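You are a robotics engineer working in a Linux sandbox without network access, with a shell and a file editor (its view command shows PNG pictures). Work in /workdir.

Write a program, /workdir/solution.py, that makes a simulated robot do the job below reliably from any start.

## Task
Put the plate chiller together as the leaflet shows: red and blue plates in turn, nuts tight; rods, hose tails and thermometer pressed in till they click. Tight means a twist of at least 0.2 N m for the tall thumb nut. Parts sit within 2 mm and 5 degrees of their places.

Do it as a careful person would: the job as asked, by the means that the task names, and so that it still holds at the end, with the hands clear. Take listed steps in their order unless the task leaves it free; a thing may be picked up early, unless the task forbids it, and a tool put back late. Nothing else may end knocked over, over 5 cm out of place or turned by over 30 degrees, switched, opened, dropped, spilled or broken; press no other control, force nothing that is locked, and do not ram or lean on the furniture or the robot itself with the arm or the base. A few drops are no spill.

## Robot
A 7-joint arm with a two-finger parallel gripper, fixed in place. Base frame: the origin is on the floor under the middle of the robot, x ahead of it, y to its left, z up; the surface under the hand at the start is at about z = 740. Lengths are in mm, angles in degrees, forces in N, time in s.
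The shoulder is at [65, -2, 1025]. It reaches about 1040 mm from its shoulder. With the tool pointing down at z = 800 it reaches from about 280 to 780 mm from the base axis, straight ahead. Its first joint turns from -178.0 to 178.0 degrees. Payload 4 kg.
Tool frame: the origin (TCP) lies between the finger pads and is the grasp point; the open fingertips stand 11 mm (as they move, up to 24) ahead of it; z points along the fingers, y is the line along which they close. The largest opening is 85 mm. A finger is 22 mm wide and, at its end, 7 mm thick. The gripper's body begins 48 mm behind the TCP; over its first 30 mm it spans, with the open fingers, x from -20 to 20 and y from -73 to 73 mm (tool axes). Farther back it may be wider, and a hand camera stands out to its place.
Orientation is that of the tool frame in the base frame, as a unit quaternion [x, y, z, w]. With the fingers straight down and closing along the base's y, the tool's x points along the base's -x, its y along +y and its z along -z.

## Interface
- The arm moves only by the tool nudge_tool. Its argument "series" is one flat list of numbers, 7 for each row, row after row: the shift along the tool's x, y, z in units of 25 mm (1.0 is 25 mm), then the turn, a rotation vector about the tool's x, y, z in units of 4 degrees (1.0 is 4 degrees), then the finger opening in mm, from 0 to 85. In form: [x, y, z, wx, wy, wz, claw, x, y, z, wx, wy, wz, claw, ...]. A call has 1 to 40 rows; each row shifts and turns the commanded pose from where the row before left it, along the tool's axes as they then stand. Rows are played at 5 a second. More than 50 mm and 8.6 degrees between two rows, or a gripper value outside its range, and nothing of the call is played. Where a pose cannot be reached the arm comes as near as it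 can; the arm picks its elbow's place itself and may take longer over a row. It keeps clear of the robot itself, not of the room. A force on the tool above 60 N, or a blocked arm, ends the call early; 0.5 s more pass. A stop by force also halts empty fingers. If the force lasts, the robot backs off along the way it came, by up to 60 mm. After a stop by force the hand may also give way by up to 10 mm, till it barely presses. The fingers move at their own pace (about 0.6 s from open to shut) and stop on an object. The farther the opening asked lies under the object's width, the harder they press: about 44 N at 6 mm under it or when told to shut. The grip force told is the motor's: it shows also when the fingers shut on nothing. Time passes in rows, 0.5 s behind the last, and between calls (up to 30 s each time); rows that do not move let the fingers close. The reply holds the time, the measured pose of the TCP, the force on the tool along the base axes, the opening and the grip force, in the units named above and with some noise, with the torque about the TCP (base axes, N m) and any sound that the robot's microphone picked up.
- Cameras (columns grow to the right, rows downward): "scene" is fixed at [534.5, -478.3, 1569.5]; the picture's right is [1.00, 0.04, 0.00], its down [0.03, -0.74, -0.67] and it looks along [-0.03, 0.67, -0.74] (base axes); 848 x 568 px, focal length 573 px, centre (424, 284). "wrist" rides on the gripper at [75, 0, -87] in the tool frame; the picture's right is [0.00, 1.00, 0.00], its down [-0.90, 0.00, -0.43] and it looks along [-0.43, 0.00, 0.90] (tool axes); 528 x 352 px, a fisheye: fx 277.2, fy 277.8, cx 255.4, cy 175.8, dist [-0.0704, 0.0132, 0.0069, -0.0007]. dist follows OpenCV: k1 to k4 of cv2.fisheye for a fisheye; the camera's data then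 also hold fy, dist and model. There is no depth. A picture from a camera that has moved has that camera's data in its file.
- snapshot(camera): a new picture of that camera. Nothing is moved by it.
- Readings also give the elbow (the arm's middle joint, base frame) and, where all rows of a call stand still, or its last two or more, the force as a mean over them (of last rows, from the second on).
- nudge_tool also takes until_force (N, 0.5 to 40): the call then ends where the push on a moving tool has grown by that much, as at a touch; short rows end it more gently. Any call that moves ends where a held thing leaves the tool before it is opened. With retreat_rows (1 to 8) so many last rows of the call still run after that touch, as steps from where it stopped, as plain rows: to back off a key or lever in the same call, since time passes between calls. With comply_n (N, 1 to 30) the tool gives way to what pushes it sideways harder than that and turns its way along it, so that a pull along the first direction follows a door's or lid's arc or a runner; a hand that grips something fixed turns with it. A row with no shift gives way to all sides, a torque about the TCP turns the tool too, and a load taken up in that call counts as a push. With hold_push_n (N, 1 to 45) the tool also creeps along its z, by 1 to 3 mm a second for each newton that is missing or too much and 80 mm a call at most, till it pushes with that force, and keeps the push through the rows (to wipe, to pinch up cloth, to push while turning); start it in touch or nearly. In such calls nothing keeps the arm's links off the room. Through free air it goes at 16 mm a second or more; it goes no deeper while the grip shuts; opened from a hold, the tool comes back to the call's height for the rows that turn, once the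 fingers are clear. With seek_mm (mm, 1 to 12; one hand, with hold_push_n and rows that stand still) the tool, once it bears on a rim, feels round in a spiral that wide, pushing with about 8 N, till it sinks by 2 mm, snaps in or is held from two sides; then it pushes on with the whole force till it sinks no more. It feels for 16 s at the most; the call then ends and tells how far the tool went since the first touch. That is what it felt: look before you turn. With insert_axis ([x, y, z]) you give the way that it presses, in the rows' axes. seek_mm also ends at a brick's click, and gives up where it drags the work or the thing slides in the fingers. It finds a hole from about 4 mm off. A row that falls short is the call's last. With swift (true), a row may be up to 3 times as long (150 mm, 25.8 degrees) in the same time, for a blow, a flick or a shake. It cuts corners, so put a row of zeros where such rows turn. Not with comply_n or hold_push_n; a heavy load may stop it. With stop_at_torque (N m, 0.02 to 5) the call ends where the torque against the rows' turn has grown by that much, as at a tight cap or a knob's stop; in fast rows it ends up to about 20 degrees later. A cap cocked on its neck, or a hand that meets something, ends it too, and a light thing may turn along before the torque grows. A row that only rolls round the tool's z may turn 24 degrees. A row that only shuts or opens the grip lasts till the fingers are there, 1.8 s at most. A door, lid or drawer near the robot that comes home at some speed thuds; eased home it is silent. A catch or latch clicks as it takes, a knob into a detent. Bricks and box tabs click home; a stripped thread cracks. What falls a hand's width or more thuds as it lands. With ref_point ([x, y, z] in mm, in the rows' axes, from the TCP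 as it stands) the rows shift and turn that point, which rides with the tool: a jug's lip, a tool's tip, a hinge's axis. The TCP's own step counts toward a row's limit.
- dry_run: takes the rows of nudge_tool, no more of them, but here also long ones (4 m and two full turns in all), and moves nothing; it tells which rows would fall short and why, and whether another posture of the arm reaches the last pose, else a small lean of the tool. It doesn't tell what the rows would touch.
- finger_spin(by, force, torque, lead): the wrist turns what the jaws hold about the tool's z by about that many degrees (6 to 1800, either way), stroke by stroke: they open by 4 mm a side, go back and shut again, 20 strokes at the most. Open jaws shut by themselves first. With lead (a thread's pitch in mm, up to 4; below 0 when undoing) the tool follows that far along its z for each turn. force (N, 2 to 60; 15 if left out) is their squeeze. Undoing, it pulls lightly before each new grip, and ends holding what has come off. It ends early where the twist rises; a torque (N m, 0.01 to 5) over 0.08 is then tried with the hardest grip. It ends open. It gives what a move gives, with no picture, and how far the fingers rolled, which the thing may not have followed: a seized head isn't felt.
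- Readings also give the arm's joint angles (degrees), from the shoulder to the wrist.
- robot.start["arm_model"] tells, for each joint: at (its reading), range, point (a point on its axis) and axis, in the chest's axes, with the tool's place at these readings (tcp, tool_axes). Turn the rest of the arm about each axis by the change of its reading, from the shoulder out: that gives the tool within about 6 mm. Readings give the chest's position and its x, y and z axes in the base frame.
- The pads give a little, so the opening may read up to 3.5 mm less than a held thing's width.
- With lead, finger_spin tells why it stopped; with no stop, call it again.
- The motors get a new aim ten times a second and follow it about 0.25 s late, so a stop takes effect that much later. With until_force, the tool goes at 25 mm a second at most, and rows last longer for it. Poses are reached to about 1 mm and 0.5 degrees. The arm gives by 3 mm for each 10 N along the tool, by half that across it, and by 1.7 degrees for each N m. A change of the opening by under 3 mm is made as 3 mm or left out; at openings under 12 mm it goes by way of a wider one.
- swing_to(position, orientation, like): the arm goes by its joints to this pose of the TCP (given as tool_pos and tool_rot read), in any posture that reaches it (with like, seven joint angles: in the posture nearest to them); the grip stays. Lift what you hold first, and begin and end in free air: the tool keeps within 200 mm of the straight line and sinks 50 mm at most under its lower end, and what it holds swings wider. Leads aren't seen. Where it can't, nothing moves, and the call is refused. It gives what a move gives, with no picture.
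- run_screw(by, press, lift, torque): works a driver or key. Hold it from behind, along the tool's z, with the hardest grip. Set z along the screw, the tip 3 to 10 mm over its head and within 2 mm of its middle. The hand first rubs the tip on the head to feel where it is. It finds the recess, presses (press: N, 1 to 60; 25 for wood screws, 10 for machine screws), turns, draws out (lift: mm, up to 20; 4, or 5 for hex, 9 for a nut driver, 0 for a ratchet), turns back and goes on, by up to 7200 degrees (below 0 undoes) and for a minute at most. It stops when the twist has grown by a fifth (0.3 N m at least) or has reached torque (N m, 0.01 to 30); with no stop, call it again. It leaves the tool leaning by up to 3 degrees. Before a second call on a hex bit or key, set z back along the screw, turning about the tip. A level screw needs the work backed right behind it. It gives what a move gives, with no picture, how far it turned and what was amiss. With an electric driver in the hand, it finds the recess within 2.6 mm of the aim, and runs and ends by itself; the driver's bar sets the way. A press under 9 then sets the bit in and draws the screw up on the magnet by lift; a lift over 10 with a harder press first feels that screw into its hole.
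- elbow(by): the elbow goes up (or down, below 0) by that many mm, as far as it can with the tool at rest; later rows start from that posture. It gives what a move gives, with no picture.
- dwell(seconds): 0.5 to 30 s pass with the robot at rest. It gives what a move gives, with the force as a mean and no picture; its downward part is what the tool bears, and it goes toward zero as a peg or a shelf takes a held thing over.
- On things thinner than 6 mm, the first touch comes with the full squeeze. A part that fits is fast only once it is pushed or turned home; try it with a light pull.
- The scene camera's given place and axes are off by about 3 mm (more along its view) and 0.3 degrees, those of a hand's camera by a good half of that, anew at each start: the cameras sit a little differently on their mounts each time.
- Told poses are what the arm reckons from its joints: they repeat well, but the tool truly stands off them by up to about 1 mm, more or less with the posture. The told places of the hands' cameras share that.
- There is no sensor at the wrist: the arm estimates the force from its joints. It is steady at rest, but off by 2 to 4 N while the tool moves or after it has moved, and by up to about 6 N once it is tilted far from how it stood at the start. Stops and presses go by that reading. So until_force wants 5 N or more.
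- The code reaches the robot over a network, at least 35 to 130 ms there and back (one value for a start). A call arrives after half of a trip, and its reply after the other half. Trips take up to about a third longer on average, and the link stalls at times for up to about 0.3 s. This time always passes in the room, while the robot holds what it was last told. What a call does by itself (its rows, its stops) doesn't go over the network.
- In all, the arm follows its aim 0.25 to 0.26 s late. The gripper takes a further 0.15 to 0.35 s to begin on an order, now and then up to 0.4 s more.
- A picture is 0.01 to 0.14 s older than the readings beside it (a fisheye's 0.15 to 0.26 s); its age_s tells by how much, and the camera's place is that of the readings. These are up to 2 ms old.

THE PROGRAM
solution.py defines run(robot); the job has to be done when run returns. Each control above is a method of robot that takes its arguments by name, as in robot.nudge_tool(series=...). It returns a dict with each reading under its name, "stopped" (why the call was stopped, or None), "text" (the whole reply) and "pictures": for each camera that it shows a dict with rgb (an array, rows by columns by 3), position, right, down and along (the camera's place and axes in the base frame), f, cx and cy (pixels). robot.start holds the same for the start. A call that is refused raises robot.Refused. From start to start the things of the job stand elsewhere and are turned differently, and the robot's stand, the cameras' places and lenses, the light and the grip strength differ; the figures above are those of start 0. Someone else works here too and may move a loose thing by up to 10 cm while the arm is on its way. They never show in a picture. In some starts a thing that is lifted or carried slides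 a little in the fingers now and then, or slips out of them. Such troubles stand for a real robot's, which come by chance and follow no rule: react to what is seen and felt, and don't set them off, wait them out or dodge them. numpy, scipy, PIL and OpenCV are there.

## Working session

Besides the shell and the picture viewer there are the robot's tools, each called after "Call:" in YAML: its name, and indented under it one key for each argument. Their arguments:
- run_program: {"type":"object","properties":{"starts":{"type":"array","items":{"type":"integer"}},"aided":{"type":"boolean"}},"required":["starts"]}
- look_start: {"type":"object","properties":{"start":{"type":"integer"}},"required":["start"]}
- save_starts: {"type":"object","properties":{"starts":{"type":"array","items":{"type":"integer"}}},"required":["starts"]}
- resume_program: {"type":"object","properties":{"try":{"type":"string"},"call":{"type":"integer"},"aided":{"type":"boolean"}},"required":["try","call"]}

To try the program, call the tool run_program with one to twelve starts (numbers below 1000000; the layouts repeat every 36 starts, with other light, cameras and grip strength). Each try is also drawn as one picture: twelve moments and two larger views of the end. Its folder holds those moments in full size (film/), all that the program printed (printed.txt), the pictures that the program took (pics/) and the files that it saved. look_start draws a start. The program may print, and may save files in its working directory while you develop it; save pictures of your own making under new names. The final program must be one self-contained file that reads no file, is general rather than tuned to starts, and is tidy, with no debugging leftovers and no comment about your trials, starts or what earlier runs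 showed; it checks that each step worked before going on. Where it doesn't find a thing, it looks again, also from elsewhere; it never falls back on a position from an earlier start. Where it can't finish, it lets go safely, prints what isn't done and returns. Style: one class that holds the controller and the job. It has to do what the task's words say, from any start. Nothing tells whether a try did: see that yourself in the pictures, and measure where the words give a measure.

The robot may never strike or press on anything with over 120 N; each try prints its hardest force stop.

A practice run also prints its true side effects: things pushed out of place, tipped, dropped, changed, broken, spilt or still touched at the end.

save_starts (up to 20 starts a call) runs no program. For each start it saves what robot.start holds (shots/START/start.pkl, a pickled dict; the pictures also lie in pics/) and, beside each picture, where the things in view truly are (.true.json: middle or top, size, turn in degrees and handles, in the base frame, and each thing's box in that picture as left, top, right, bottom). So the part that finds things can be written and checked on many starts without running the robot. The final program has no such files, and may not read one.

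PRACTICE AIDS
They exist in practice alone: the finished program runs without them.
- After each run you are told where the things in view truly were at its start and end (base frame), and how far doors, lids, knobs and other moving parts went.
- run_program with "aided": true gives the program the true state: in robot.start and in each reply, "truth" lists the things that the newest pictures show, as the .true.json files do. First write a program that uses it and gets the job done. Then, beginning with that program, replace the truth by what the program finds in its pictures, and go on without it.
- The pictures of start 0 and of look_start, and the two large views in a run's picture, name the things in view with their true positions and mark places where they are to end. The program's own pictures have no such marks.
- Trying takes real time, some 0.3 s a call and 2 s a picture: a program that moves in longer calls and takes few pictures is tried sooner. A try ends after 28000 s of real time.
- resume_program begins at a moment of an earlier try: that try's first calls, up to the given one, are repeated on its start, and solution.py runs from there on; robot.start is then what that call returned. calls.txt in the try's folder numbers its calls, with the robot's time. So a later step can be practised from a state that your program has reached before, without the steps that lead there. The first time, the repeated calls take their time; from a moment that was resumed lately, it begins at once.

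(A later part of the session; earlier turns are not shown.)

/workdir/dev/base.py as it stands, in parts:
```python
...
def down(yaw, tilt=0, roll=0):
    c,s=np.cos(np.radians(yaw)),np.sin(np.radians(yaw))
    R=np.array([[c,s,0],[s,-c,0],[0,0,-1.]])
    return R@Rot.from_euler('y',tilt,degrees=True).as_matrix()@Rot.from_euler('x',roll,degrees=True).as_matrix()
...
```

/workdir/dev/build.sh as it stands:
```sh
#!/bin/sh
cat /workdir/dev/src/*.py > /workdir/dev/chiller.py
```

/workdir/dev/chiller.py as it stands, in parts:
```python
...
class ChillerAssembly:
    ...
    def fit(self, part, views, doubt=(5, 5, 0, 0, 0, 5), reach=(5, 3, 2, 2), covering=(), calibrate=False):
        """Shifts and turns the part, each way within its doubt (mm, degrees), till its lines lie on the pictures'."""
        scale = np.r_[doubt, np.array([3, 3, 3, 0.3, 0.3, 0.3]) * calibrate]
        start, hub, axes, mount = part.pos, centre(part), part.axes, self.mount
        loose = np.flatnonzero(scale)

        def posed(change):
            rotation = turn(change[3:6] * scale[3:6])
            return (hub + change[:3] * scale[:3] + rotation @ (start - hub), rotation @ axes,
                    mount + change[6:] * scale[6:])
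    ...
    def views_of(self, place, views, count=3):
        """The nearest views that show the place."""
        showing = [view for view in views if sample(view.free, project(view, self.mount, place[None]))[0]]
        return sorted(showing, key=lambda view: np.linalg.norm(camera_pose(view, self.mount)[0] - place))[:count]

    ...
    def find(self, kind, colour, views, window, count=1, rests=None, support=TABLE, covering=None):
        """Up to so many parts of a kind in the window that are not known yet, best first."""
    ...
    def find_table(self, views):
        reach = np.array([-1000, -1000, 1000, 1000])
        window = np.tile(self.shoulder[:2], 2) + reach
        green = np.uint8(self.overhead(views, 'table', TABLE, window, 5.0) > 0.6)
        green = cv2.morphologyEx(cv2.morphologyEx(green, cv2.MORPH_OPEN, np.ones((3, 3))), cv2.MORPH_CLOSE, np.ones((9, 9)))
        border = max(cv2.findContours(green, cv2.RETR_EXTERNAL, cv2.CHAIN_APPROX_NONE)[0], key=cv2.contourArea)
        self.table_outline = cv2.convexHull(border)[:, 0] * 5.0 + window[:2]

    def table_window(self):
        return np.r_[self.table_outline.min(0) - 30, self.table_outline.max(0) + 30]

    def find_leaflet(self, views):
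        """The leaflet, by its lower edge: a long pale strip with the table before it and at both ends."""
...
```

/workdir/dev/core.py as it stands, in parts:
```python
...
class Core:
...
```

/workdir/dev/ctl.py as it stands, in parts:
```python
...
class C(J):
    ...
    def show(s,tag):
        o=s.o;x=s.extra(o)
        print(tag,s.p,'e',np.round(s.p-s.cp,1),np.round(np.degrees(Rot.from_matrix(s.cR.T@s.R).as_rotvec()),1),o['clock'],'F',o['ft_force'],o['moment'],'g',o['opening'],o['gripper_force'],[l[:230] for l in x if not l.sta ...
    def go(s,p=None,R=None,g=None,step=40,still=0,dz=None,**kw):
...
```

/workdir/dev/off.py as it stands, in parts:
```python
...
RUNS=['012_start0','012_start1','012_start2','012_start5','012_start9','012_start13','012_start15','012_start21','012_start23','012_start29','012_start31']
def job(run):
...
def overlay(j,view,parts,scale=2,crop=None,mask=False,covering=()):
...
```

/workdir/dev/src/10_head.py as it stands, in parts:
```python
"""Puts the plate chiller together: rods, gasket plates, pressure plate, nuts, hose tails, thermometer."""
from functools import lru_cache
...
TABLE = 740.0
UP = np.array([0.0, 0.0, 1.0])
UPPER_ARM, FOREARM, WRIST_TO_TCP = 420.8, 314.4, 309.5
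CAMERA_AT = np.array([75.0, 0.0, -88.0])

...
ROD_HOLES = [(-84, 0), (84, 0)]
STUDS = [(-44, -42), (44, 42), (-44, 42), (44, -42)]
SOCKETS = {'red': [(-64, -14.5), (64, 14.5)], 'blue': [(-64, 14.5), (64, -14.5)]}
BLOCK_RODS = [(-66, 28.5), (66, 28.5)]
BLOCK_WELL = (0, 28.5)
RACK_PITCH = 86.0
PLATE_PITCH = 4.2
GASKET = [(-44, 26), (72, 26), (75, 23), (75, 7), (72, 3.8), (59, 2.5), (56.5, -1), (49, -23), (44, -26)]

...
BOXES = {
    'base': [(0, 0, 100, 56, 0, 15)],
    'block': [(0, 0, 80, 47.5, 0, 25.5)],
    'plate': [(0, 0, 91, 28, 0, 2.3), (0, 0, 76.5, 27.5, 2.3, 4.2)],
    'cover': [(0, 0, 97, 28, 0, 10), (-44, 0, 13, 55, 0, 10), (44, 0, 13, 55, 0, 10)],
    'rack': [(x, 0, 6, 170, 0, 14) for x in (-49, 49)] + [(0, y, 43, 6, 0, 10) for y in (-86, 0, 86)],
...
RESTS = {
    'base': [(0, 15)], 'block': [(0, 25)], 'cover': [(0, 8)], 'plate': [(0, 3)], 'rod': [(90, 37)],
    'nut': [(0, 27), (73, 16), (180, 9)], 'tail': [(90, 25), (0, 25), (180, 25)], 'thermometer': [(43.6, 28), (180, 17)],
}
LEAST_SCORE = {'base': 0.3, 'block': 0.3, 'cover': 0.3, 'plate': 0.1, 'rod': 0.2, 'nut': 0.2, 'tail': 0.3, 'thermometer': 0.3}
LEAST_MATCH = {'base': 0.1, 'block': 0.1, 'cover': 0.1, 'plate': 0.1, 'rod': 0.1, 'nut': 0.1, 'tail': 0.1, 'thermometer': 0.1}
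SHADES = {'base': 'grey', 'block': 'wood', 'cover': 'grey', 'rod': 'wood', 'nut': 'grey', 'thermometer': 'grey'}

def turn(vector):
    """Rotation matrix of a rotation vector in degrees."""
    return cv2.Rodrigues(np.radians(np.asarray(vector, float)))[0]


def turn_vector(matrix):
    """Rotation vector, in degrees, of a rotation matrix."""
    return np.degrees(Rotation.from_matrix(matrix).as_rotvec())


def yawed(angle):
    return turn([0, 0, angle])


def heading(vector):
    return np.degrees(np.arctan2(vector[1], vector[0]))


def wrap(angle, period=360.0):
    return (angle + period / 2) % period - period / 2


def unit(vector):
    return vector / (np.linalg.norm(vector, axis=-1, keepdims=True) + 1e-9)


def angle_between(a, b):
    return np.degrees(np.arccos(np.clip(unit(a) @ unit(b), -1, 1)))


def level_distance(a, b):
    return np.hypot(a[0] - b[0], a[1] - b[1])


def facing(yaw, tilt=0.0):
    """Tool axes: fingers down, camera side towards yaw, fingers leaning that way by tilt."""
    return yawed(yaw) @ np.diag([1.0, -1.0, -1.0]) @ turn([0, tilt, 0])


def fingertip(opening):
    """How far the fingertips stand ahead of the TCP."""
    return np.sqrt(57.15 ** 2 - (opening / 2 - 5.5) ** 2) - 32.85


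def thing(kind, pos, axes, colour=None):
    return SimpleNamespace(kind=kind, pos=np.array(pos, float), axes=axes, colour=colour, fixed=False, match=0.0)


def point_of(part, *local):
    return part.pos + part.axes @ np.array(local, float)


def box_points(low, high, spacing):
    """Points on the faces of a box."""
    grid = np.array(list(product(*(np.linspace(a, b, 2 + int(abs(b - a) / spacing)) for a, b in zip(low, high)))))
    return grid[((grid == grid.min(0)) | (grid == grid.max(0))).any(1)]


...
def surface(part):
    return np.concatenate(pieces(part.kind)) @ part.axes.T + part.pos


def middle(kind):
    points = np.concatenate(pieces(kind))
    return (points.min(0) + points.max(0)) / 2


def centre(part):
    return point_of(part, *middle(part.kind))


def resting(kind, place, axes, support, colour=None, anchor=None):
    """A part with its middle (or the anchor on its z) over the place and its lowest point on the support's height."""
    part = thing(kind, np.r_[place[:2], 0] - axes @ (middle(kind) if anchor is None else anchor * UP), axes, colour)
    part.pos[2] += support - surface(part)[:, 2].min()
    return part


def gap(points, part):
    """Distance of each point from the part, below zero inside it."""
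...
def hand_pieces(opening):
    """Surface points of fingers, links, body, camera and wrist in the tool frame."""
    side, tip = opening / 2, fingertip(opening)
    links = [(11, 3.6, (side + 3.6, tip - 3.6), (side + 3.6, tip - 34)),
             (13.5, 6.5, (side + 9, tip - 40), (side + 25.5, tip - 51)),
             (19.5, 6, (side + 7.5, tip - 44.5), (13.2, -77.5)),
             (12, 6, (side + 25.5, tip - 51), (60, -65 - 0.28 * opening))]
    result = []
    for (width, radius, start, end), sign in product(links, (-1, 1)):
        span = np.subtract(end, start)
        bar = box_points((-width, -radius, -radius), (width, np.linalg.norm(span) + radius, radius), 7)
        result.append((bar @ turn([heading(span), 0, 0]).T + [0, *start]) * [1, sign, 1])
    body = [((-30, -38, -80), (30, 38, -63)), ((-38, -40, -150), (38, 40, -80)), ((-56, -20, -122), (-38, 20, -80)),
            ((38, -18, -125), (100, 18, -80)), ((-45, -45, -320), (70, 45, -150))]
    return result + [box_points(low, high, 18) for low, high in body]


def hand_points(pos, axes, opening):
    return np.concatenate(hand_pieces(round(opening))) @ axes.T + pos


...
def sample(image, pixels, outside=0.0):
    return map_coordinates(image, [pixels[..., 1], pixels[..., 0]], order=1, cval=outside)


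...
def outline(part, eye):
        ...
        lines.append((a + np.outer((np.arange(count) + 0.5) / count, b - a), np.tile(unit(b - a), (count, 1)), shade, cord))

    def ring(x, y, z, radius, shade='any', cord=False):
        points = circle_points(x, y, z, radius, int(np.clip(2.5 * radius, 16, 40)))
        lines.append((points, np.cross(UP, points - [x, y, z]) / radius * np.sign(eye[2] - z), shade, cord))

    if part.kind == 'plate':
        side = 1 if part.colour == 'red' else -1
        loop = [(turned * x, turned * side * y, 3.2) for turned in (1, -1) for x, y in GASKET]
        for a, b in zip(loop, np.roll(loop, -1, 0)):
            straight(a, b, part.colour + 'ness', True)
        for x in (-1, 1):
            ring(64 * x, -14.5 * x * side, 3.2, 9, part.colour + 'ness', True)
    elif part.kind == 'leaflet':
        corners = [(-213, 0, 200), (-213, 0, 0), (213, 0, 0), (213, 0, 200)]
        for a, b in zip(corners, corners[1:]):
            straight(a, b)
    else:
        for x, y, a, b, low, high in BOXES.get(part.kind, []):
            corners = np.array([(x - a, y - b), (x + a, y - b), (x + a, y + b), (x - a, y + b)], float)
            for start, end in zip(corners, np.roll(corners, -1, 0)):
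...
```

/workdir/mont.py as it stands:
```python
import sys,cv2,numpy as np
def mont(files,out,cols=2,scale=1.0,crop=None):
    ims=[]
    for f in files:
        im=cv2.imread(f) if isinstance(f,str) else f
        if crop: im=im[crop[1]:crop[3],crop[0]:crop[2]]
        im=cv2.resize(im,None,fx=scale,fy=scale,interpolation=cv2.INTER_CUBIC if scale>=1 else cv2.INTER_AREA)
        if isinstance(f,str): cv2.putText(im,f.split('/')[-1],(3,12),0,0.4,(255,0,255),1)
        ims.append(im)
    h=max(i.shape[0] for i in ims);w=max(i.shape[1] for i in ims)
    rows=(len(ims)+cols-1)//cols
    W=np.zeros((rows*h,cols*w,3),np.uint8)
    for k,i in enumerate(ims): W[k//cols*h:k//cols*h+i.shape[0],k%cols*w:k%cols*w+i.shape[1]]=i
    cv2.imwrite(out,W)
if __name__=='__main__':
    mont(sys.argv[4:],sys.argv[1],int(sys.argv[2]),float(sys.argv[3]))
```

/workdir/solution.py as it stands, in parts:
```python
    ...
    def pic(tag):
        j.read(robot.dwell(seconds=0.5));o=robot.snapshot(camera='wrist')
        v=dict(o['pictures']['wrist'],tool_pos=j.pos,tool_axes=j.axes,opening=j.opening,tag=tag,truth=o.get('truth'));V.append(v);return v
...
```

```bash
cd /workdir/dev; python3 - <<'E'
p='src/10_head.py';s=open(p).read()
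s=s.replace("GASKET = [(-44, 26), (72, 26), (75, 23), (75, 7), (72, 3.8), (59, 2.5), (56.5, -1), (49, -23), (44, -26)]",
"GASKET = [(-44, 26.2), (72, 26.2), (75.5, 23), (75.5, 7), (72, 3.8), (59, 2.5), (56.5, -1), (49, -23), (44, -26.2)]")
s=s.replace("turned * side * y, 3.2)","turned * side * y, 3.5)").replace("side, 3.2, 9,","side, 3.5, 9,")
a=s.index("LEAST_SCORE");b=s.index("SHADES = {")
s=s[:a]+"""# Least score of the shape seen from above, and least share of its lines, for a part to count as seen.
LEAST_SCORE = {'base': 0.4, 'block': 0.4, 'cover': 0.45, 'plate': 0.2, 'rod': 0.2, 'nut': 0.3, 'tail': 0.5, 'thermometer': 0.3}
LEAST_MATCH = {'base': 0.35, 'block': 0.3, 'cover': 0.35, 'plate': 0.33, 'rod': 0.25, 'nut': 0.33, 'tail': 0.33,
               'thermometer': 0.33}
# Gripped along its z: the width there, and the deepest and the shallowest place for the fingertips.
END_GRIPS = {'rod': (8, 39, 51), 'plate': (56, -11.5, 2), 'cover': (14, 11.5, 18), 'nut': (25.5, 3, 17),
             'tail': (13, 29, 37), 'thermometer': (44, 10, 22)}
# Gripped from aside: the width and the place along z.
SIDE_GRIPS = {'rod': (8, 42), 'nut': (25.5, 19), 'tail': (18, 21), 'thermometer': (44, 23.5)}
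NAMES = {'rod': 'guide rod', 'plate': 'gasket plate', 'cover': 'pressure plate', 'nut': 'thumb nut', 'tail': 'hose tail'}
"""+s[b:]
s=s.replace("CAMERA_AT =","SHORTEST_SPAN, LONGEST_SPAN = 255.0, 726.0\nCARRY_HEIGHT = 838.0\nCAMERA_AT =")
s=s.replace("""            ((38, -18, -125), (100, 18, -80)), ((-45, -45, -320), (70, 45, -150))]
    return result + [box_points(low, high, 18) for low, high in body]""","""            ((-45, -45, -320), (70, 45, -150))]
    camera = box_points((-30, -17, -32), (15, 17, 0), 15) @ turn([0, -25.5, 0]).T + CAMERA_AT
    return result + [box_points(low, high, 18) for low, high in body] + [camera]""")
s=s.replace('''def box_points(''','''def name_of(kind, colour=None):
    return ' '.join(filter(None, [colour, NAMES.get(kind, kind)]))


def box_points(''')
open(p,'w').write(s)
E
cat > src/20_init.py <<'E'


class ChillerAssembly:
    """The controller and the job. A step that goes amiss raises RuntimeError and is then tried again."""

    def __init__(self, robot):
        self.robot = robot
        points = robot.start['arm_model']['point']
        self.shoulder = np.array(robot.start['chest position']) + [*points[0][:2], points[1][2]]
        self.mount = np.zeros(6)
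        self.table_colour = self.table_outline = None
        self.parts = []
        self.base = self.block = self.cover = None
        self.held = self.held_at = self.held_axes = None
        self.clicked = False
        self.read(robot.start)
        self.aim, self.aim_axes, self.claw = self.pos, self.axes, 85.0

    # ---- Moving

    def read(self, reply):
        self.reply = reply
        self.pos = np.array(reply['tool_pos'], float)
        self.axes = Rotation.from_quat(reply['tool_rot']).as_matrix()
        self.joints = np.array(reply['joint angles'], float)
        self.opening = reply['opening']
        self.stopped = reply.get('stopped')
        self.clicked |= any(line.startswith('heard') and ('snap' in line or 'click' in line)
                            for line in reply.get('text', '').splitlines())
        if self.held is not None:
            self.held.pos, self.held.axes = self.pos + self.axes @ self.held_at, self.axes @ self.held_axes

    def hold(self, part):
        """Notes how the part sits in the hand."""
        self.held, self.held_at, self.held_axes = part, (part.pos - self.pos) @ self.axes, self.axes.T @ part.axes

    def send(self, rows, **options):
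        """Plays the rows; tells whether they ran to their end."""
        before = self.opening
        for first in range(0, len(rows), 40):
            self.read(self.robot.nudge_tool(series=[float(v) for row in rows[first:first + 40] for v in row], **options))
            if self.held is not None and ('left the tool' in (self.stopped or '') or self.opening < before - 4):
                lost, self.held = self.held, None
                lost.seen = False
                self.aim, self.aim_axes = self.pos, self.axes
                raise RuntimeError(f'the {name_of(lost.kind, lost.colour)} slipped out of the fingers')
            if self.stopped:
                return False
        return True

    def glide(self, poses, step=40.0, **options):
        """Goes through the poses in straight lines; tells whether it got to the last one unstopped."""
        rows, pos, axes = [], self.aim, self.aim_axes
        for next_pos, next_axes in poses:
            shift, twist = next_pos - pos, turn_vector(axes.T @ next_axes)
            count = int(max(1, np.ceil(np.linalg.norm(shift) / step), np.ceil(np.linalg.norm(twist) / 8)))
            rows += [[*(shift @ axes @ turn(twist * i / count)) / count / 25, *twist / count / 4, self.claw]
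                     for i in range(count)]
            pos, axes = next_pos, next_axes
        if self.send(rows, **options):
            self.aim, self.aim_axes = pos, axes
            if np.linalg.norm(self.pos - pos) < 4 and np.linalg.norm(turn_vector(self.axes.T @ axes)) < 1.5:
                return True
        elif len(poses) == 1 and 'line' in self.reply['text']:
            way = unit(pos - self.aim)
            self.aim = self.aim + way * ((self.pos - self.aim) @ way)
            return False
        self.aim, self.aim_axes = self.pos, self.axes
        return False

    def move(self, pos, axes=None, step=30.0):
        """Goes straight to a pose in free air."""
        pose = np.array(pos, float), self.aim_axes if axes is None else axes
        if not self.glide([pose], step) and (self.stopped or not self.glide([pose], step)):
            raise RuntimeError('the hand did not get where it was sent')

    def feel(self, pos, force=7.0, step=5.0):
        """Goes straight towards a place, but no farther than a touch; tells how far it stayed from it."""
        way = unit(pos - self.aim)
        self.glide([(pos, self.aim_axes)], step, until_force=force)
        return (pos - self.pos) @ way

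    def press(self, force, rows=8, **options):
        self.send([[0] * 6 + [self.claw]] * rows, hold_push_n=force, **options)
        self.aim, self.aim_axes = self.pos, self.axes

    def roll(self, angle, **options):
        """Turns the tool about its z, clockwise seen from behind; tells whether it got all the way."""
        count = int(np.ceil(abs(angle) / 24))
        ran = self.send([[0, 0, 0, 0, 0, angle / count / 4, self.claw]] * count, **options)
        self.aim_axes = self.aim_axes @ turn([0, 0, angle])
        if options or np.linalg.norm(turn_vector(self.axes.T @ self.aim_axes)) > 4:
            self.aim, self.aim_axes = self.pos, self.axes
        return ran

    def jaws(self, opening):
        self.held, self.claw = None, float(np.clip(opening, 0, 85))
        self.send([[0] * 6 + [self.claw]] * 2)

    def posture(self, pos, axes):
        """Joint angles that reach the pose with the elbow up and some room to spare, or None."""
        wrist = pos - WRIST_TO_TCP * axes[:, 2] - self.shoulder
        span = np.linalg.norm(wrist)
        if not SHORTEST_SPAN <= span <= LONGEST_SPAN:
            return None
        bend = np.degrees(np.arccos((span ** 2 - UPPER_ARM ** 2 - FOREARM ** 2) / (2 * UPPER_ARM * FOREARM)))
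        lean = angle_between(wrist, UP) - np.degrees(np.arccos((span ** 2 + UPPER_ARM ** 2 - FOREARM ** 2)
                                                               / (2 * UPPER_ARM * span)))
        hand = (yawed(heading(wrist)) @ turn([0, lean + bend, 0])).T @ axes
        joints = np.array([heading(wrist), lean, 0, bend, -heading(hand[:, 2]), angle_between(hand[:, 2], UP),
                           -heading([hand[2, 0], hand[2, 1]]) * -1])
        return joints if abs(joints[4]) < 110 and 15 < joints[5] < 112 and abs(joints[6]) < 155 else None

    def within_reach(self, pos, axes):
        """The nearest place on the same level that the arm's length allows."""
        wrist = pos - WRIST_TO_TCP * axes[:, 2] - self.shoulder
        out = np.hypot(*wrist[:2])
        nearest, farthest = (np.sqrt(max(span ** 2 - wrist[2] ** 2, 0)) for span in (SHORTEST_SPAN + 1, LONGEST_SPAN - 1))
        return pos + unit(wrist * [1, 1, 0]) * (np.clip(out, nearest, farthest) - out)

    def room(self, pos, axes, opening, load=None, ignore=()):
        """The least gap from the hand, and a load given in the tool frame, to the table and the things on it."""
        points = hand_points(pos, axes, opening)
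        if load is not None:
            points = np.r_[points, load @ axes.T + pos]
        least = points[:, 2].min() - TABLE
        low = points[points[:, 2] < TABLE + 140]
        for part in self.parts:
            if part is self.held or any(part is other for other in ignore):
                continue
            if part.kind == 'leaflet':
                least = min(least, gap(points, part).min() - 8)
            elif len(low) and level_distance(part.pos, pos) < (450 if part.kind in BOXES else 280):
                least = min(least, gap(low, part).min())
        return least

    def load(self):
        return None if self.held is None else (surface(self.held) - self.pos) @ self.axes

    def route(self, start, end, height, pull):
        """Poses on an arc round the arm's column at that height, drawn in by pull in the middle."""
        def described(pos, axes):
            wrist = pos - WRIST_TO_TCP * axes[:, 2] - self.shoulder
            own = yawed(-heading(wrist)) @ axes
            lean = unit(np.cross(-UP, own[:, 2])) * angle_between(-UP, own[:, 2])
            return np.array([heading(wrist), np.hypot(*wrist[:2]), max(pos[2], height), *lean,
                             heading(turn(-lean) @ own[:, 0])])

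        first, last = described(*start), described(*end)
        change = last - first
        count = int(max(2, np.linalg.norm(end[0] - start[0]) / 30, pull / 10, abs(change[0]) / 4, abs(change[6]) / 10,
                        np.linalg.norm(change[3:6]) / 7))
        poses = []
        for share in np.linspace(0, 1, count + 1):
            azimuth, out, z, *lean, twist = first + share * change
            axes = yawed(azimuth) @ turn(lean) @ facing(twist)
            pos = self.shoulder + yawed(azimuth) @ [out - pull * np.sin(np.pi * share), 0, 0] + WRIST_TO_TCP * axes[:, 2]
            poses.append((self.within_reach(np.r_[pos[:2], z], axes), axes))
        return poses

    def travel(self, pos, axes, claw=None, floor=CARRY_HEIGHT):
        """Up, round the column and down to a pose, with hand and load over the floor's height and clear of things."""
        if self.joints[1] < -30 or abs(self.joints[2]) > 25:
            self.move(self.within_reach(self.aim + max(0, 900 - self.aim[2]) * UP, self.aim_axes))
            self.swing(self.aim, self.aim_axes, needed=False)
        start, load = (self.aim, self.aim_axes), self.load()
        wide = self.opening if claw is None else max(self.opening, claw)
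        body = np.concatenate(hand_pieces(round(wide)) + ([] if load is None else [load]))
        lowest = floor - min((body @ tool.T)[:, 2].min() for tool in (self.aim_axes, axes))
        for rise, pull in sorted(product(range(0, 300, 20), (0, 60, 120)), key=sum):
            poses = self.route(start, (pos, axes), lowest + rise, pull)
            ends = min(self.room(*poses[0], wide, load), self.room(*poses[-1], wide, load))
            if all(self.room(*pose, wide, load) >= min(14, max(ends - 2, 4)) for pose in poses):
                break
        else:
            raise RuntimeError('there is no free way for the hand')
        if np.linalg.norm(poses[0][0] - self.aim) > 1 and claw is not None and claw != self.claw:
            self.move(*poses.pop(0))
        self.claw = self.claw if claw is None else float(np.clip(claw, 0, 85))
        poses += [(pos, axes)] * 2 if np.linalg.norm(poses[-1][0] - pos) > 1 else []
        if not self.glide(poses):
            if self.stopped:
                raise RuntimeError('the hand met something on its way')
            above = self.within_reach(np.r_[pos[:2], max(pos[2], lowest + rise + 60)], axes)
            self.move(self.within_reach(np.r_[self.aim[:2], max(self.aim[2], above[2])], self.aim_axes))
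            self.swing(above, axes)
            self.move(pos, axes)

    def swing(self, pos, axes, needed=True):
        """Goes to a pose by the joints, into the posture with the elbow up."""
        joints = self.posture(pos, axes)
        like = {} if joints is None else {'like': joints.tolist()}
        try:
            self.read(self.robot.swing_to(position=pos.tolist(), orientation=Rotation.from_matrix(axes).as_quat().tolist(),
                                          **like))
        except self.robot.Refused:
            if needed:
                self.move(pos, axes)
            return
        self.aim, self.aim_axes = (self.pos, self.axes) if self.stopped else (pos, axes)
E
python3 - <<'E'
p='/workdir/dev/src/20_init.py';s=open(p).read()
s=s.replace("-heading([hand[2, 0], hand[2, 1]]) * -1])","heading(hand[2])])")
open(p,'w').write(s)
E
./build.sh; cat > /tmp/a.py <<'E'
import sys; sys.path.insert(0,'/workdir/dev')
from off import *
import core
j,W,st=job('012_start0');c=core.Core(SimpleNamespace(start=st))
for R in (yawed(20)@turn([25,0,0])@facing(70),facing(-90,30),facing(150)):
    p=np.array([500,200,800.]);print(j.posture(p,R),c.posture(p,R))
E
python3 /tmp/a.py; grep -h "stopped in row" /workdir/runs/00[789]_start0/printed.txt | sed 's/.*stopped in row [0-9]*//' | sort | uniq -c | cut -c1-260
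```

```text
[  9.   44.3   0.   96.9 -33.4  49.  105.5] [  8.9  44.3   0.   96.9 -33.3  49.  105.6]
[  38.9   52.5    0.    80.1   24.6   69.2 -142.2] [  38.7   52.5    0.    80.1   24.7   69.2 -142.1]
[ 24.4  40.6   0.   97.6  -0.   41.7 125.6] [ 24.3  40.6   0.   97.6  -0.   41.8 125.7]
      1 : it sank and bears again, or is held from two sides; the commanded pose is now the measured one']
     12 : the force on the tool changed by as much as was asked; the commanded pose now lies on the row's line, as far along as the tool got"]
      1 : the held thing left the tool; the commanded pose is now the measured one']
```

```bash
cd /workdir/dev; python3 - <<'E'
p='src/10_head.py';s=open(p).read()
s=s.replace("colour=colour, fixed=False, match=0.0)","colour=colour, fixed=False, seen=True,\n                           match=0.0)")
s=s.replace("""# Gripped along its z: the width there, and the deepest and the shallowest place for the fingertips.
END_GRIPS = {'rod': (8, 39, 51), 'plate': (56, -11.5, 2), 'cover': (14, 11.5, 18), 'nut': (25.5, 3, 17),
             'tail': (13, 29, 37), 'thermometer': (44, 10, 22)}""","""# Gripped along its z: the width there, the deepest and the shallowest place for the fingertips, the most slant.
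END_GRIPS = {'rod': (8, 39, 51, 0), 'plate': (56, -11.5, 2.5, 0), 'cover': (14, 11.5, 17.5, 16), 'nut': (25.5, 3, 17, 16),
             'tail': (13, 29, 37, 0), 'thermometer': (44, 10, 22, 16)}""")
open(p,'w').write(s)
p='src/20_init.py';s=open(p).read()
s=s.replace('''        """The least gap from the hand, and a load given in the tool frame, to the table and the things on it."""
        points = hand_points(pos, axes, opening)
        if load is not None:
            points = np.r_[points, load @ axes.T + pos]
        least = points[:, 2].min() - TABLE
''','''        """The least gap from the hand, and a load given in the tool frame, to the things; below 0 at the table."""
        points = hand_points(pos, axes, opening)
        if points[:, 2].min() < TABLE + 1.2:
            return -1.0
        if load is not None:
            points = np.r_[points, load @ axes.T + pos]
        least = 100.0
''')
open(p,'w').write(s)
E
cat > src/40_look.py <<'E'

    # ---- Looking about

    def look(self):
        self.read(self.robot.dwell(seconds=0.5))
        return self.develop(self.robot.snapshot(camera='wrist')['pictures']['wrist'], self.pos, self.axes, self.opening)

    def look_at(self, place, twist=0, distance=220.0, aside=0.0):
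        """A picture of the place from above, with the camera's side turned about that far from outwards."""
        azimuth = heading(place - self.shoulder)
        leaflets = [part for part in self.parts if part.kind == 'leaflet']
        for farther, turned, lean in sorted(product((0, 60, 120), range(-135, 136, 45), (0, 15, 30, 45)),
                                            key=lambda way: way[0] + abs(way[1] - twist) + 2 * way[2]):
            axes = facing(azimuth + turned, lean)
            eye = place - axes @ ((distance + farther) * np.array([-0.24, 0, 0.97]) + [0, aside, 0])
            pos = self.within_reach(eye - axes @ CAMERA_AT, axes)
            if (np.linalg.norm(pos + axes @ CAMERA_AT - eye) < 50 and self.posture(pos, axes) is not None
                    and self.room(pos, axes, 85, self.load()) > 20 and pos[2] > TABLE + 90
                    and all(gap(np.linspace(place, eye, 80), leaflet).min() > 5 for leaflet in leaflets)):
                self.travel(pos, axes, None if self.held else 85)
                return self.look()
        raise RuntimeError('there is no free view of the place')

    def sector(self):
        """The directions from the arm's column between which the scene camera shows the green table."""
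        view = self.robot.start['pictures']['scene']
        angles, radii = np.meshgrid(np.arange(-170, 171.0), np.arange(250, 800, 10.0))
        points = self.shoulder * [1, 1, 0] + np.stack([radii * np.cos(np.radians(angles)), radii * np.sin(np.radians(angles)),
                                                       np.full_like(radii, TABLE)], -1)
        x, y, z = np.moveaxis((points - view['position']) @ np.array([view['right'], view['down'], view['along']]).T, -1, 0)
        pixels = np.stack([x, y], -1) * view['f'] / np.maximum(z, 1e-3)[..., None] + [view['cx'], view['cy']]
        red, green, blue = (sample(cv2.blur(view['rgb'][..., i].astype(np.float32), (3, 3)), pixels) for i in range(3))
        table = cv2.erode(np.uint8((green > 1.12 * red) & (green > 1.03 * blue) & (green > 30)), np.ones((3, 3))) > 0
        return np.percentile(angles[table], [1, 99]) if table.sum() > 500 else np.array([-80.0, 80.0])

    def overview(self, shift=0.0):
        """Pictures of the whole table from high up, in an outer and an inner arc."""
        low, high = self.table_sector
        views = []
        for out, height, lean, angles in ((630, 1180, 28, np.linspace(high - 18, low + 18, 4)),
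                                          (400, 1150, 18, np.linspace(low + 28, high - 28, 3))):
            for angle in angles + shift:
                axes = facing(angle, lean)
                pos = self.shoulder * [1, 1, 0] + yawed(angle) @ [out, 0, height] - axes @ CAMERA_AT
                if self.table_outline is None and not views:
                    self.swing(pos, axes)
                self.travel(pos, axes, None if self.held else 85)
                views.append(self.look())
        return views

    def survey(self):
        """Finds the leaflet and the kit, and how the wrist camera sits on its mount."""
        self.table_sector = self.sector()
        views = self.overview()
        self.find_table(views)
        self.parts = [self.find_leaflet(views)]
        for shift in (12, -12, None):
            missing = self.take_stock(views)
            if not missing or shift is None:
                break
            views += self.overview(shift)
        if missing:
            print('Not seen so far:', ', '.join(missing))
        if self.base is None or self.cover is None:
            raise RuntimeError('the base or the pressure plate is not to be seen')
        self.calibrate()

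    def take_stock(self, views):
        """Adds the parts of the kit that are not known yet; tells which are still missing."""
        missing = []
        for kind, colour, count in KIT:
            def lacking():
                return count - sum(part.kind == kind and part.colour == colour for part in self.parts)

            if kind in ('rod', 'thermometer') and self.block is not None:
                self.parts += self.in_block(kind, views)[:lacking()]
            for rests in (RESTS.get(kind)[:1], RESTS[kind]):
                if lacking():
                    self.parts += self.find(kind, colour, views, self.table_window(), lacking(), rests,
                                            RACK_TOP if kind == 'plate' else TABLE)
            if lacking():
                missing.append(name_of(kind, colour))
            elif kind in ('base', 'block', 'cover'):
                setattr(self, kind, next(part for part in self.parts if part.kind == kind))
        self.parts = [part for part in self.parts if part.kind != 'rack']
        for colour in SOCKETS:
            plates = [part for part in self.parts if part.kind == 'plate' and part.colour == colour]
            if plates:
                ends = max(product(plates, plates), key=lambda pair: level_distance(pair[0].pos, pair[1].pos))
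                self.parts.append(resting('rack', (ends[0].pos + ends[1].pos) / 2, plates[0].axes, TABLE, colour))
        return missing

    def in_block(self, kind, views):
        """The rods or the thermometer that stand in their holes in the block and are not known yet."""
        found = []
        for x, y, z in BLOCK_HOLES[kind]:
            part = thing(kind, point_of(self.block, x, y, z), self.block.axes)
            near = self.views_of(centre(part), views)
            if near and self.fit(part, near, (1, 1, 0, 0, 0, 0)) > LEAST_MATCH[kind]:
                if all(level_distance(part.pos, other.pos) > 10 for other in self.parts if other.kind == kind):
                    found.append(part)
        return found

    def calibrate(self):
        """Looks at the pressure plate from three sides; what the views disagree on is the camera's offset."""
        for _ in range(3):
            views = [self.look_at(self.cover.pos, twist, distance) for twist, distance in ((-90, 215), (0, 280), (90, 215))]
            mount = self.mount
            if self.fit(self.cover, views, reach=(8, 6, 4, 3, 2, 2), calibrate=True) > 0.5:
                return
            self.mount = mount
            self.cover = self.search(self.cover)
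        raise RuntimeError('the views of the pressure plate do not agree')

    def confirm(self, part, view):
        """Sharpens the part's place from a new picture, if it is still about where it was."""
        pos, axes = part.pos, part.axes
        level = abs(axes[2, 2]) > 0.99
        doubt = (3, 3, 0, 0, 0, 0 if level and part.kind not in BOXES else 4)
        covering = [self.held] if self.held else []
        if self.fit(part, [view], doubt, covering=covering) > LEAST_MATCH[part.kind] and np.linalg.norm(part.pos - pos) < 6:
            return True
        part.pos, part.axes = pos, axes
        return False

    def search(self, part):
        """Finds a part again that was moved or dropped: first around its last place, then on the whole table."""
        place = np.r_[centre(part)[:2], TABLE + 15]
        self.parts = [other for other in self.parts if other is not part]
        views = []
        for wide in (False, True):
            views += self.overview() if wide else [self.look_at(place, twist, 270) for twist in (-45, 45)]
            window = self.table_window() if wide else np.tile(place[:2], 2) + [-230, -230, 230, 230]
            found = self.find_anywhere(part.kind, part.colour, views, window)
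            if found is not None:
                self.parts.append(found)
                return found
        part.seen = False
        self.parts.append(part)
        raise RuntimeError(f'a {name_of(part.kind, part.colour)} is not to be seen')

    def find_anywhere(self, kind, colour, views, window):
        """The best find of such a part on the table, in the block or on top of other things."""
        if kind in BLOCK_HOLES and self.block is not None:
            self.refind_block(views)
            for part in self.in_block(kind, views):
                return part
        found = self.find(kind, colour, views, window)
        if kind == 'plate' or not found:
            covering = [part for part in self.parts if part.kind in ('leaflet', kind) and not part.fixed]
            for support in (RACK_TOP,):
                found += self.find(kind, colour, views, window, support=support, covering=covering)
        return max(found, key=lambda part: part.match, default=None)

    def refind_block(self, views):
        others = [part for part in self.parts if part.kind == 'leaflet']
        for block in self.find('block', None, views, np.tile(self.block.pos[:2], 2) + [-230, -230, 230, 230], covering=others):
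            self.carry_along(self.block, block, [part for part in self.parts if part.kind in BLOCK_HOLES and not part.fixed
                                                 and gap(part.pos + UP, self.block) < 0])

    def carry_along(self, holder, now, riders):
        """Moves the holder to its new pose, and what rides on it likewise."""
        rotation, origin = now.axes @ holder.axes.T, holder.pos
        for part in [holder] + [rider for rider in riders if rider is not holder]:
            part.pos, part.axes = now.pos + rotation @ (part.pos - origin), rotation @ part.axes

    def sight_chiller(self, view):
        """Sharpens where the chiller stands; if it is not there any more, finds it again and tells so."""
        before = thing('base', self.base.pos, self.base.axes)
        there = self.confirm(self.base, view)
        now = thing('base', self.base.pos, self.base.axes)
        self.base.pos, self.base.axes = before.pos, before.axes
        if not there:
            views = [self.look_at(self.base.pos, 0, 330, aside) for aside in (-120, 120)]
            covering = [part for part in self.parts if part.kind == 'leaflet']
            found = self.find('base', None, views, np.tile(now.pos[:2], 2) + [-280, -280, 280, 280], covering=covering)
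            if not found:
                raise RuntimeError('the base is not to be seen')
            now = found[0]
            now.axes = now.axes @ yawed(0 if now.axes[:, 0] @ before.axes[:, 0] > 0 else 180)
        self.carry_along(self.base, now, [part for part in self.parts if part.fixed])
        if there and self.cover.fixed:
            self.confirm(self.cover, view)
        return there

    def sight_hold(self, view):
        """Measures how the part sits in the fingers, where it may have slid down."""
        part = self.held
        doubt = HOLD_DOUBT[part.kind]
        trials = [thing(part.kind, part.pos - slide * UP, part.axes, part.colour) for slide in range(0, 19, 3)]
        for trial in trials:
            self.fit(trial, [view], doubt)
        best = max(trials, key=lambda trial: trial.match - 0.002 * np.linalg.norm(trial.pos - part.pos))
        part.match = best.match
        if best.match > 0.2:
            part.pos, part.axes = best.pos, best.axes
            self.hold(part)
E
cat > src/50_grip.py <<'E'

    # ---- Gripping

    def rated(self, part, pos, axes, width, cost):
        """The grip at that pose with the opening to come with, or None where there is no room or reach for it."""
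        joints = self.posture(pos, axes)
        if joints is None:
            return None
        ignore = [part] + [other for other in self.parts if other.kind == 'rack' and part.kind == 'plate']
        for spare in (3.5,) if part.kind == 'plate' else (16, 9):
            room = self.room(pos, axes, width + spare, ignore=ignore)
            if room > 1.5:
                room = min([room, self.room(pos, axes, width, ignore=ignore)]
                           + [self.room(pos - back * axes[:, 2], axes, width + spare, ignore=ignore) for back in (20, 45, 70)])
            if room > 1.5:
                cost += 0.6 * max(0, 10 - room) + abs(joints[6]) / 50 + 0.5 * (16 - spare)
                return SimpleNamespace(pos=pos, axes=axes, width=width, opening=width + spare, cost=cost)
        return None

    def end_grips(self, part):
        """Grips from the part's upper end, with which it can be put in its place; the best first."""
        width, deepest, shallowest, most = END_GRIPS[part.kind]
        grips = []
        for slants in ([0], [slant for slant in (-8, 8, -16, 16) if abs(slant) <= most]):
            for turned, slant in product(range(0, 360, 180 if part.kind == 'plate' else 15), slants):
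                axes = part.axes @ facing(turned, slant)
                for tips in np.arange(deepest, shallowest + 0.1, 2):
                    pos = point_of(part, 0, 0, tips + 8) - axes[:, 2] * (fingertip(width) - 8)
                    cost = tips - deepest + abs(slant) / 4 + (part.kind == 'cover') * abs(wrap(turned, 180)) / 5
                    grip = self.rated(part, pos, axes, width, cost)
                    if grip is not None:
                        grips.append(grip)
                        break
            if grips:
                break
        return sorted(grips, key=lambda grip: grip.cost)

    def side_grips(self, part):
        """Grips on a round part that close level, with the fingers upright or leaning; the best first."""
        width, along = SIDE_GRIPS[part.kind]
        place = point_of(part, 0, 0, along)
        level = abs(part.axes[2, 2]) > 0.98
        yaws = range(0, 360, 20) if level else heading(part.axes[:, 2]) + np.array([0, 180])
        grips = []
        for yaw, lean in product(yaws, (-45, -30, 0, 25, 35, 45, 55) if level else range(-50, 56, 5)):
            axes = facing(yaw, lean)
            sin, cos = np.sin(np.radians(abs(lean))), np.cos(np.radians(lean))
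            deepest = min(place[2] - surface(part)[:, 2].min() - 1.8, 17)
            for depth in (deepest, 0.7 * deepest):
                across = max(0, 11 - depth / (sin + cos)) * min(1, abs(lean) / 30)
                pos = place - axes @ [-np.sign(lean) * across, 0, fingertip(width) - (depth - (11 - across) * sin) / cos]
                grip = self.rated(part, pos, axes, width, abs(lean) / 10 + deepest - depth)
                if grip is not None:
                    grips.append(grip)
                    break
        return sorted(grips, key=lambda grip: grip.cost)

    def take(self, part, grip):
        """Comes up to the part, looks once more from close by, grips it and lifts it."""
        way = grip.axes[:, 2]
        local = (surface(part) - grip.pos) @ grip.axes
        back = fingertip(grip.width) - local[abs(local[:, 0]) < 25, 2].min() + 12
        on_part = (grip.pos - part.pos) @ part.axes, part.axes.T @ grip.axes
        wide = max(grip.opening, 66) if part.kind == 'plate' else grip.opening
        self.travel(self.within_reach(grip.pos - way * (back + 22), grip.axes), grip.axes, wide)
        short = self.feel(self.within_reach(grip.pos - way * back, grip.axes))
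        if not self.confirm(part, self.look()) or short > 3:
            part.seen = False
            raise RuntimeError(f'the {name_of(part.kind, part.colour)} is not where it was')
        pos, axes = point_of(part, *on_part[0]), part.axes @ on_part[1]
        self.move(pos - way * (back - 4), axes)
        if wide > grip.opening:
            self.feel(pos + max(0, 751.5 - pos[2] + fingertip(grip.width)) * UP)
            self.jaws(grip.opening)
        short = self.feel(pos)
        if short > (9 if part.kind == 'plate' else 3):
            part.seen = False
            raise RuntimeError(f'the fingers met something beside the {name_of(part.kind, part.colour)}')
        self.jaws(0)
        if not -4 < self.opening - grip.width < 2.5:
            part.seen = False
            self.jaws(grip.opening)
            raise RuntimeError(f'the fingers missed the {name_of(part.kind, part.colour)}')
        self.centre_in_jaws(part)
        self.move(self.within_reach(self.aim + 20 * UP, self.aim_axes), step=10)

    def centre_in_jaws(self, part):
        """The closing jaws bring the part to their middle and square to their pads."""
        across = self.axes[:, 1]
        hub = centre(part)
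        if part.kind == 'plate':
            square = np.cross(part.axes[:, 1], across) * np.sign(part.axes[:, 1] @ across)
        else:
            square = np.cross(across, part.axes[:, 2]) * (part.axes[:, 2] @ across)
        rotation = turn(np.degrees(square))
        part.pos = hub + rotation @ (part.pos - hub) - across * ((hub - self.pos) @ across)
        part.axes = rotation @ part.axes
        self.hold(part)

    def free_spots(self, part):
        """Bare places on the table where the arm works well, the nearest to the part first."""
        spots = self.shoulder * [1, 1, 0] + np.array(list(product(range(-700, 701, 25), range(-700, 701, 25), [TABLE + 6])))
        out = np.hypot(*(spots - self.shoulder)[:, :2].T)
        spots = spots[(out > 300) & (out < 660)]
        border = np.float32(self.table_outline)
        spots = spots[[cv2.pointPolygonTest(border, (float(x), float(y)), True) > 70 for x, y, _ in spots]]
        for other in self.parts:
            if other is not part:
                spots = spots[gap(spots, other) > (70 if other.kind == 'leaflet' else 38)]
            if other.kind == 'leaflet':
                spots = spots[(spots - other.pos) @ other.axes[:, 1] < 0]
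        return sorted(spots, key=lambda spot: level_distance(spot, part.pos))[:120]

    def plan_turn(self, part):
        """A grip, and a pose to set the part down from, after which it is easier to take by its upper end."""
        def slant(grip, thing_gripped):
            x, _, z = thing_gripped.axes[:, 2] @ grip.axes
            return np.degrees(np.arctan2(x, z))

        def easy(trial):
            if self.end_grips(trial):
                return True
            return part.kind != 'thermometer' and any(abs(slant(grip, trial)) > 128 for grip in self.side_grips(trial))

        grips, spots = self.side_grips(part), self.free_spots(part)
        others, self.parts = self.parts, [other for other in self.parts if other is not part]
        try:
            for tilt in SET_DOWN_TILTS[part.kind]:
                ways = [(grip, lean) for grip, side in product(grips, (1, -1) if tilt else (1,))
                        for lean in [wrap(side * (180 - tilt) - slant(grip, part))] if -50.5 < lean < 55.5]
                for grip, lean in sorted(ways, key=lambda way: way[0].cost + abs(way[1]) / 10)[:6]:
                    at, held_axes = (part.pos - grip.pos) @ grip.axes, grip.axes.T @ part.axes
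                    for spot, yaw in product(spots, heading(grip.axes[:, 0]) + np.array([0, 30, -30, 60, -60, 90, -90, 135, -135, 180])):
                        axes = facing(yaw, lean)
                        trial = resting(part.kind, spot, axes @ held_axes, TABLE, part.colour)
                        pos = trial.pos - axes @ at
                        if hand_points(pos, axes, grip.width)[:, 2].min() < TABLE + 1.2:
                            break
                        if (self.posture(pos, axes) is not None
                                and all(self.room(pos + shift, axes, grip.width + 16) > 10 for shift in (0, 25 * UP, -40 * axes[:, 2]))
                                and easy(trial)):
                            return grip, pos, axes
        finally:
            self.parts = others
        raise RuntimeError(f'there is no way to grip the {name_of(part.kind, part.colour)}')

    def turn_round(self, part):
        """Sets a part down elsewhere or stands it up, to grip it anew."""
        grip, pos, axes = self.plan_turn(part)
        self.take(part, grip)
        self.travel(self.within_reach(pos + 24 * UP, axes), axes, floor=TABLE + 20)
        self.set_down(pos)

    def set_down(self, pos):
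        part, width = self.held, self.opening
        self.feel(pos - 3 * UP, 5.0, 3.0)
        self.move(self.pos + 0.3 * UP)
        self.jaws(width + 16)
        self.move(self.within_reach(self.aim - 40 * self.aim_axes[:, 2], self.aim_axes), step=15)
        tilt = min((rest[0] for rest in RESTS[part.kind]), key=lambda rest: abs(rest - angle_between(part.axes[:, 2], UP)))
        lies = resting(part.kind, centre(part), yawed(heading(part.axes[:, 2])) @ turn([0, tilt, 0]), TABLE)
        part.pos, part.axes = lies.pos, lies.axes

    def draw_nearer(self, plate):
        """Slides a plate that is out of reach along its rack, to an empty place nearer the arm."""
        if not self.confirm(plate, self.look_at(plate.pos)):
            plate.seen = False
            return
        way = plate.axes[:, 1] * np.sign(plate.axes[:, 1] @ (self.shoulder - plate.pos))
        ignore = [plate] + [part for part in self.parts if part.kind == 'rack']
        length = next((places * RACK_PITCH for places in (1, 2, 3)
                       if level_distance(plate.pos + places * RACK_PITCH * way, self.shoulder) < 712), None)
        for lean, side in product((15, 22, 29, 36, 42), (1, -1)) if length else []:
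            axes = facing(heading(-side * way), side * lean)
            touch = plate.pos - way * (28 + 4 * np.tan(np.radians(lean))) - 1.0 * UP - axes @ [-11 * side, 0, fingertip(60)]
            stops = [touch - 9 * way + 30 * UP, touch - 9 * way, touch + length / 2 * way, touch + length * way]
            if all(self.posture(pos, axes) is not None and self.room(pos, axes, 60, ignore=ignore) > 5 for pos in stops):
                self.travel(stops[0], axes, 60)
                if self.feel(stops[1]) < 3:
                    plate.pos = plate.pos + way * max(0, length - self.feel(stops[3], 10.0, 5.0))
                self.move(self.aim - 6 * way + 6 * UP)
                self.move(self.aim + 30 * UP)
                return
        raise RuntimeError('a gasket plate is out of reach')

    def fetch(self, kind, colour):
        """Ends with such a part in the hand, held by its upper end."""
        for _ in range(5):
            loose = [part for part in self.parts if (part.kind, part.colour, part.fixed) == (kind, colour, False)]
            if not loose:
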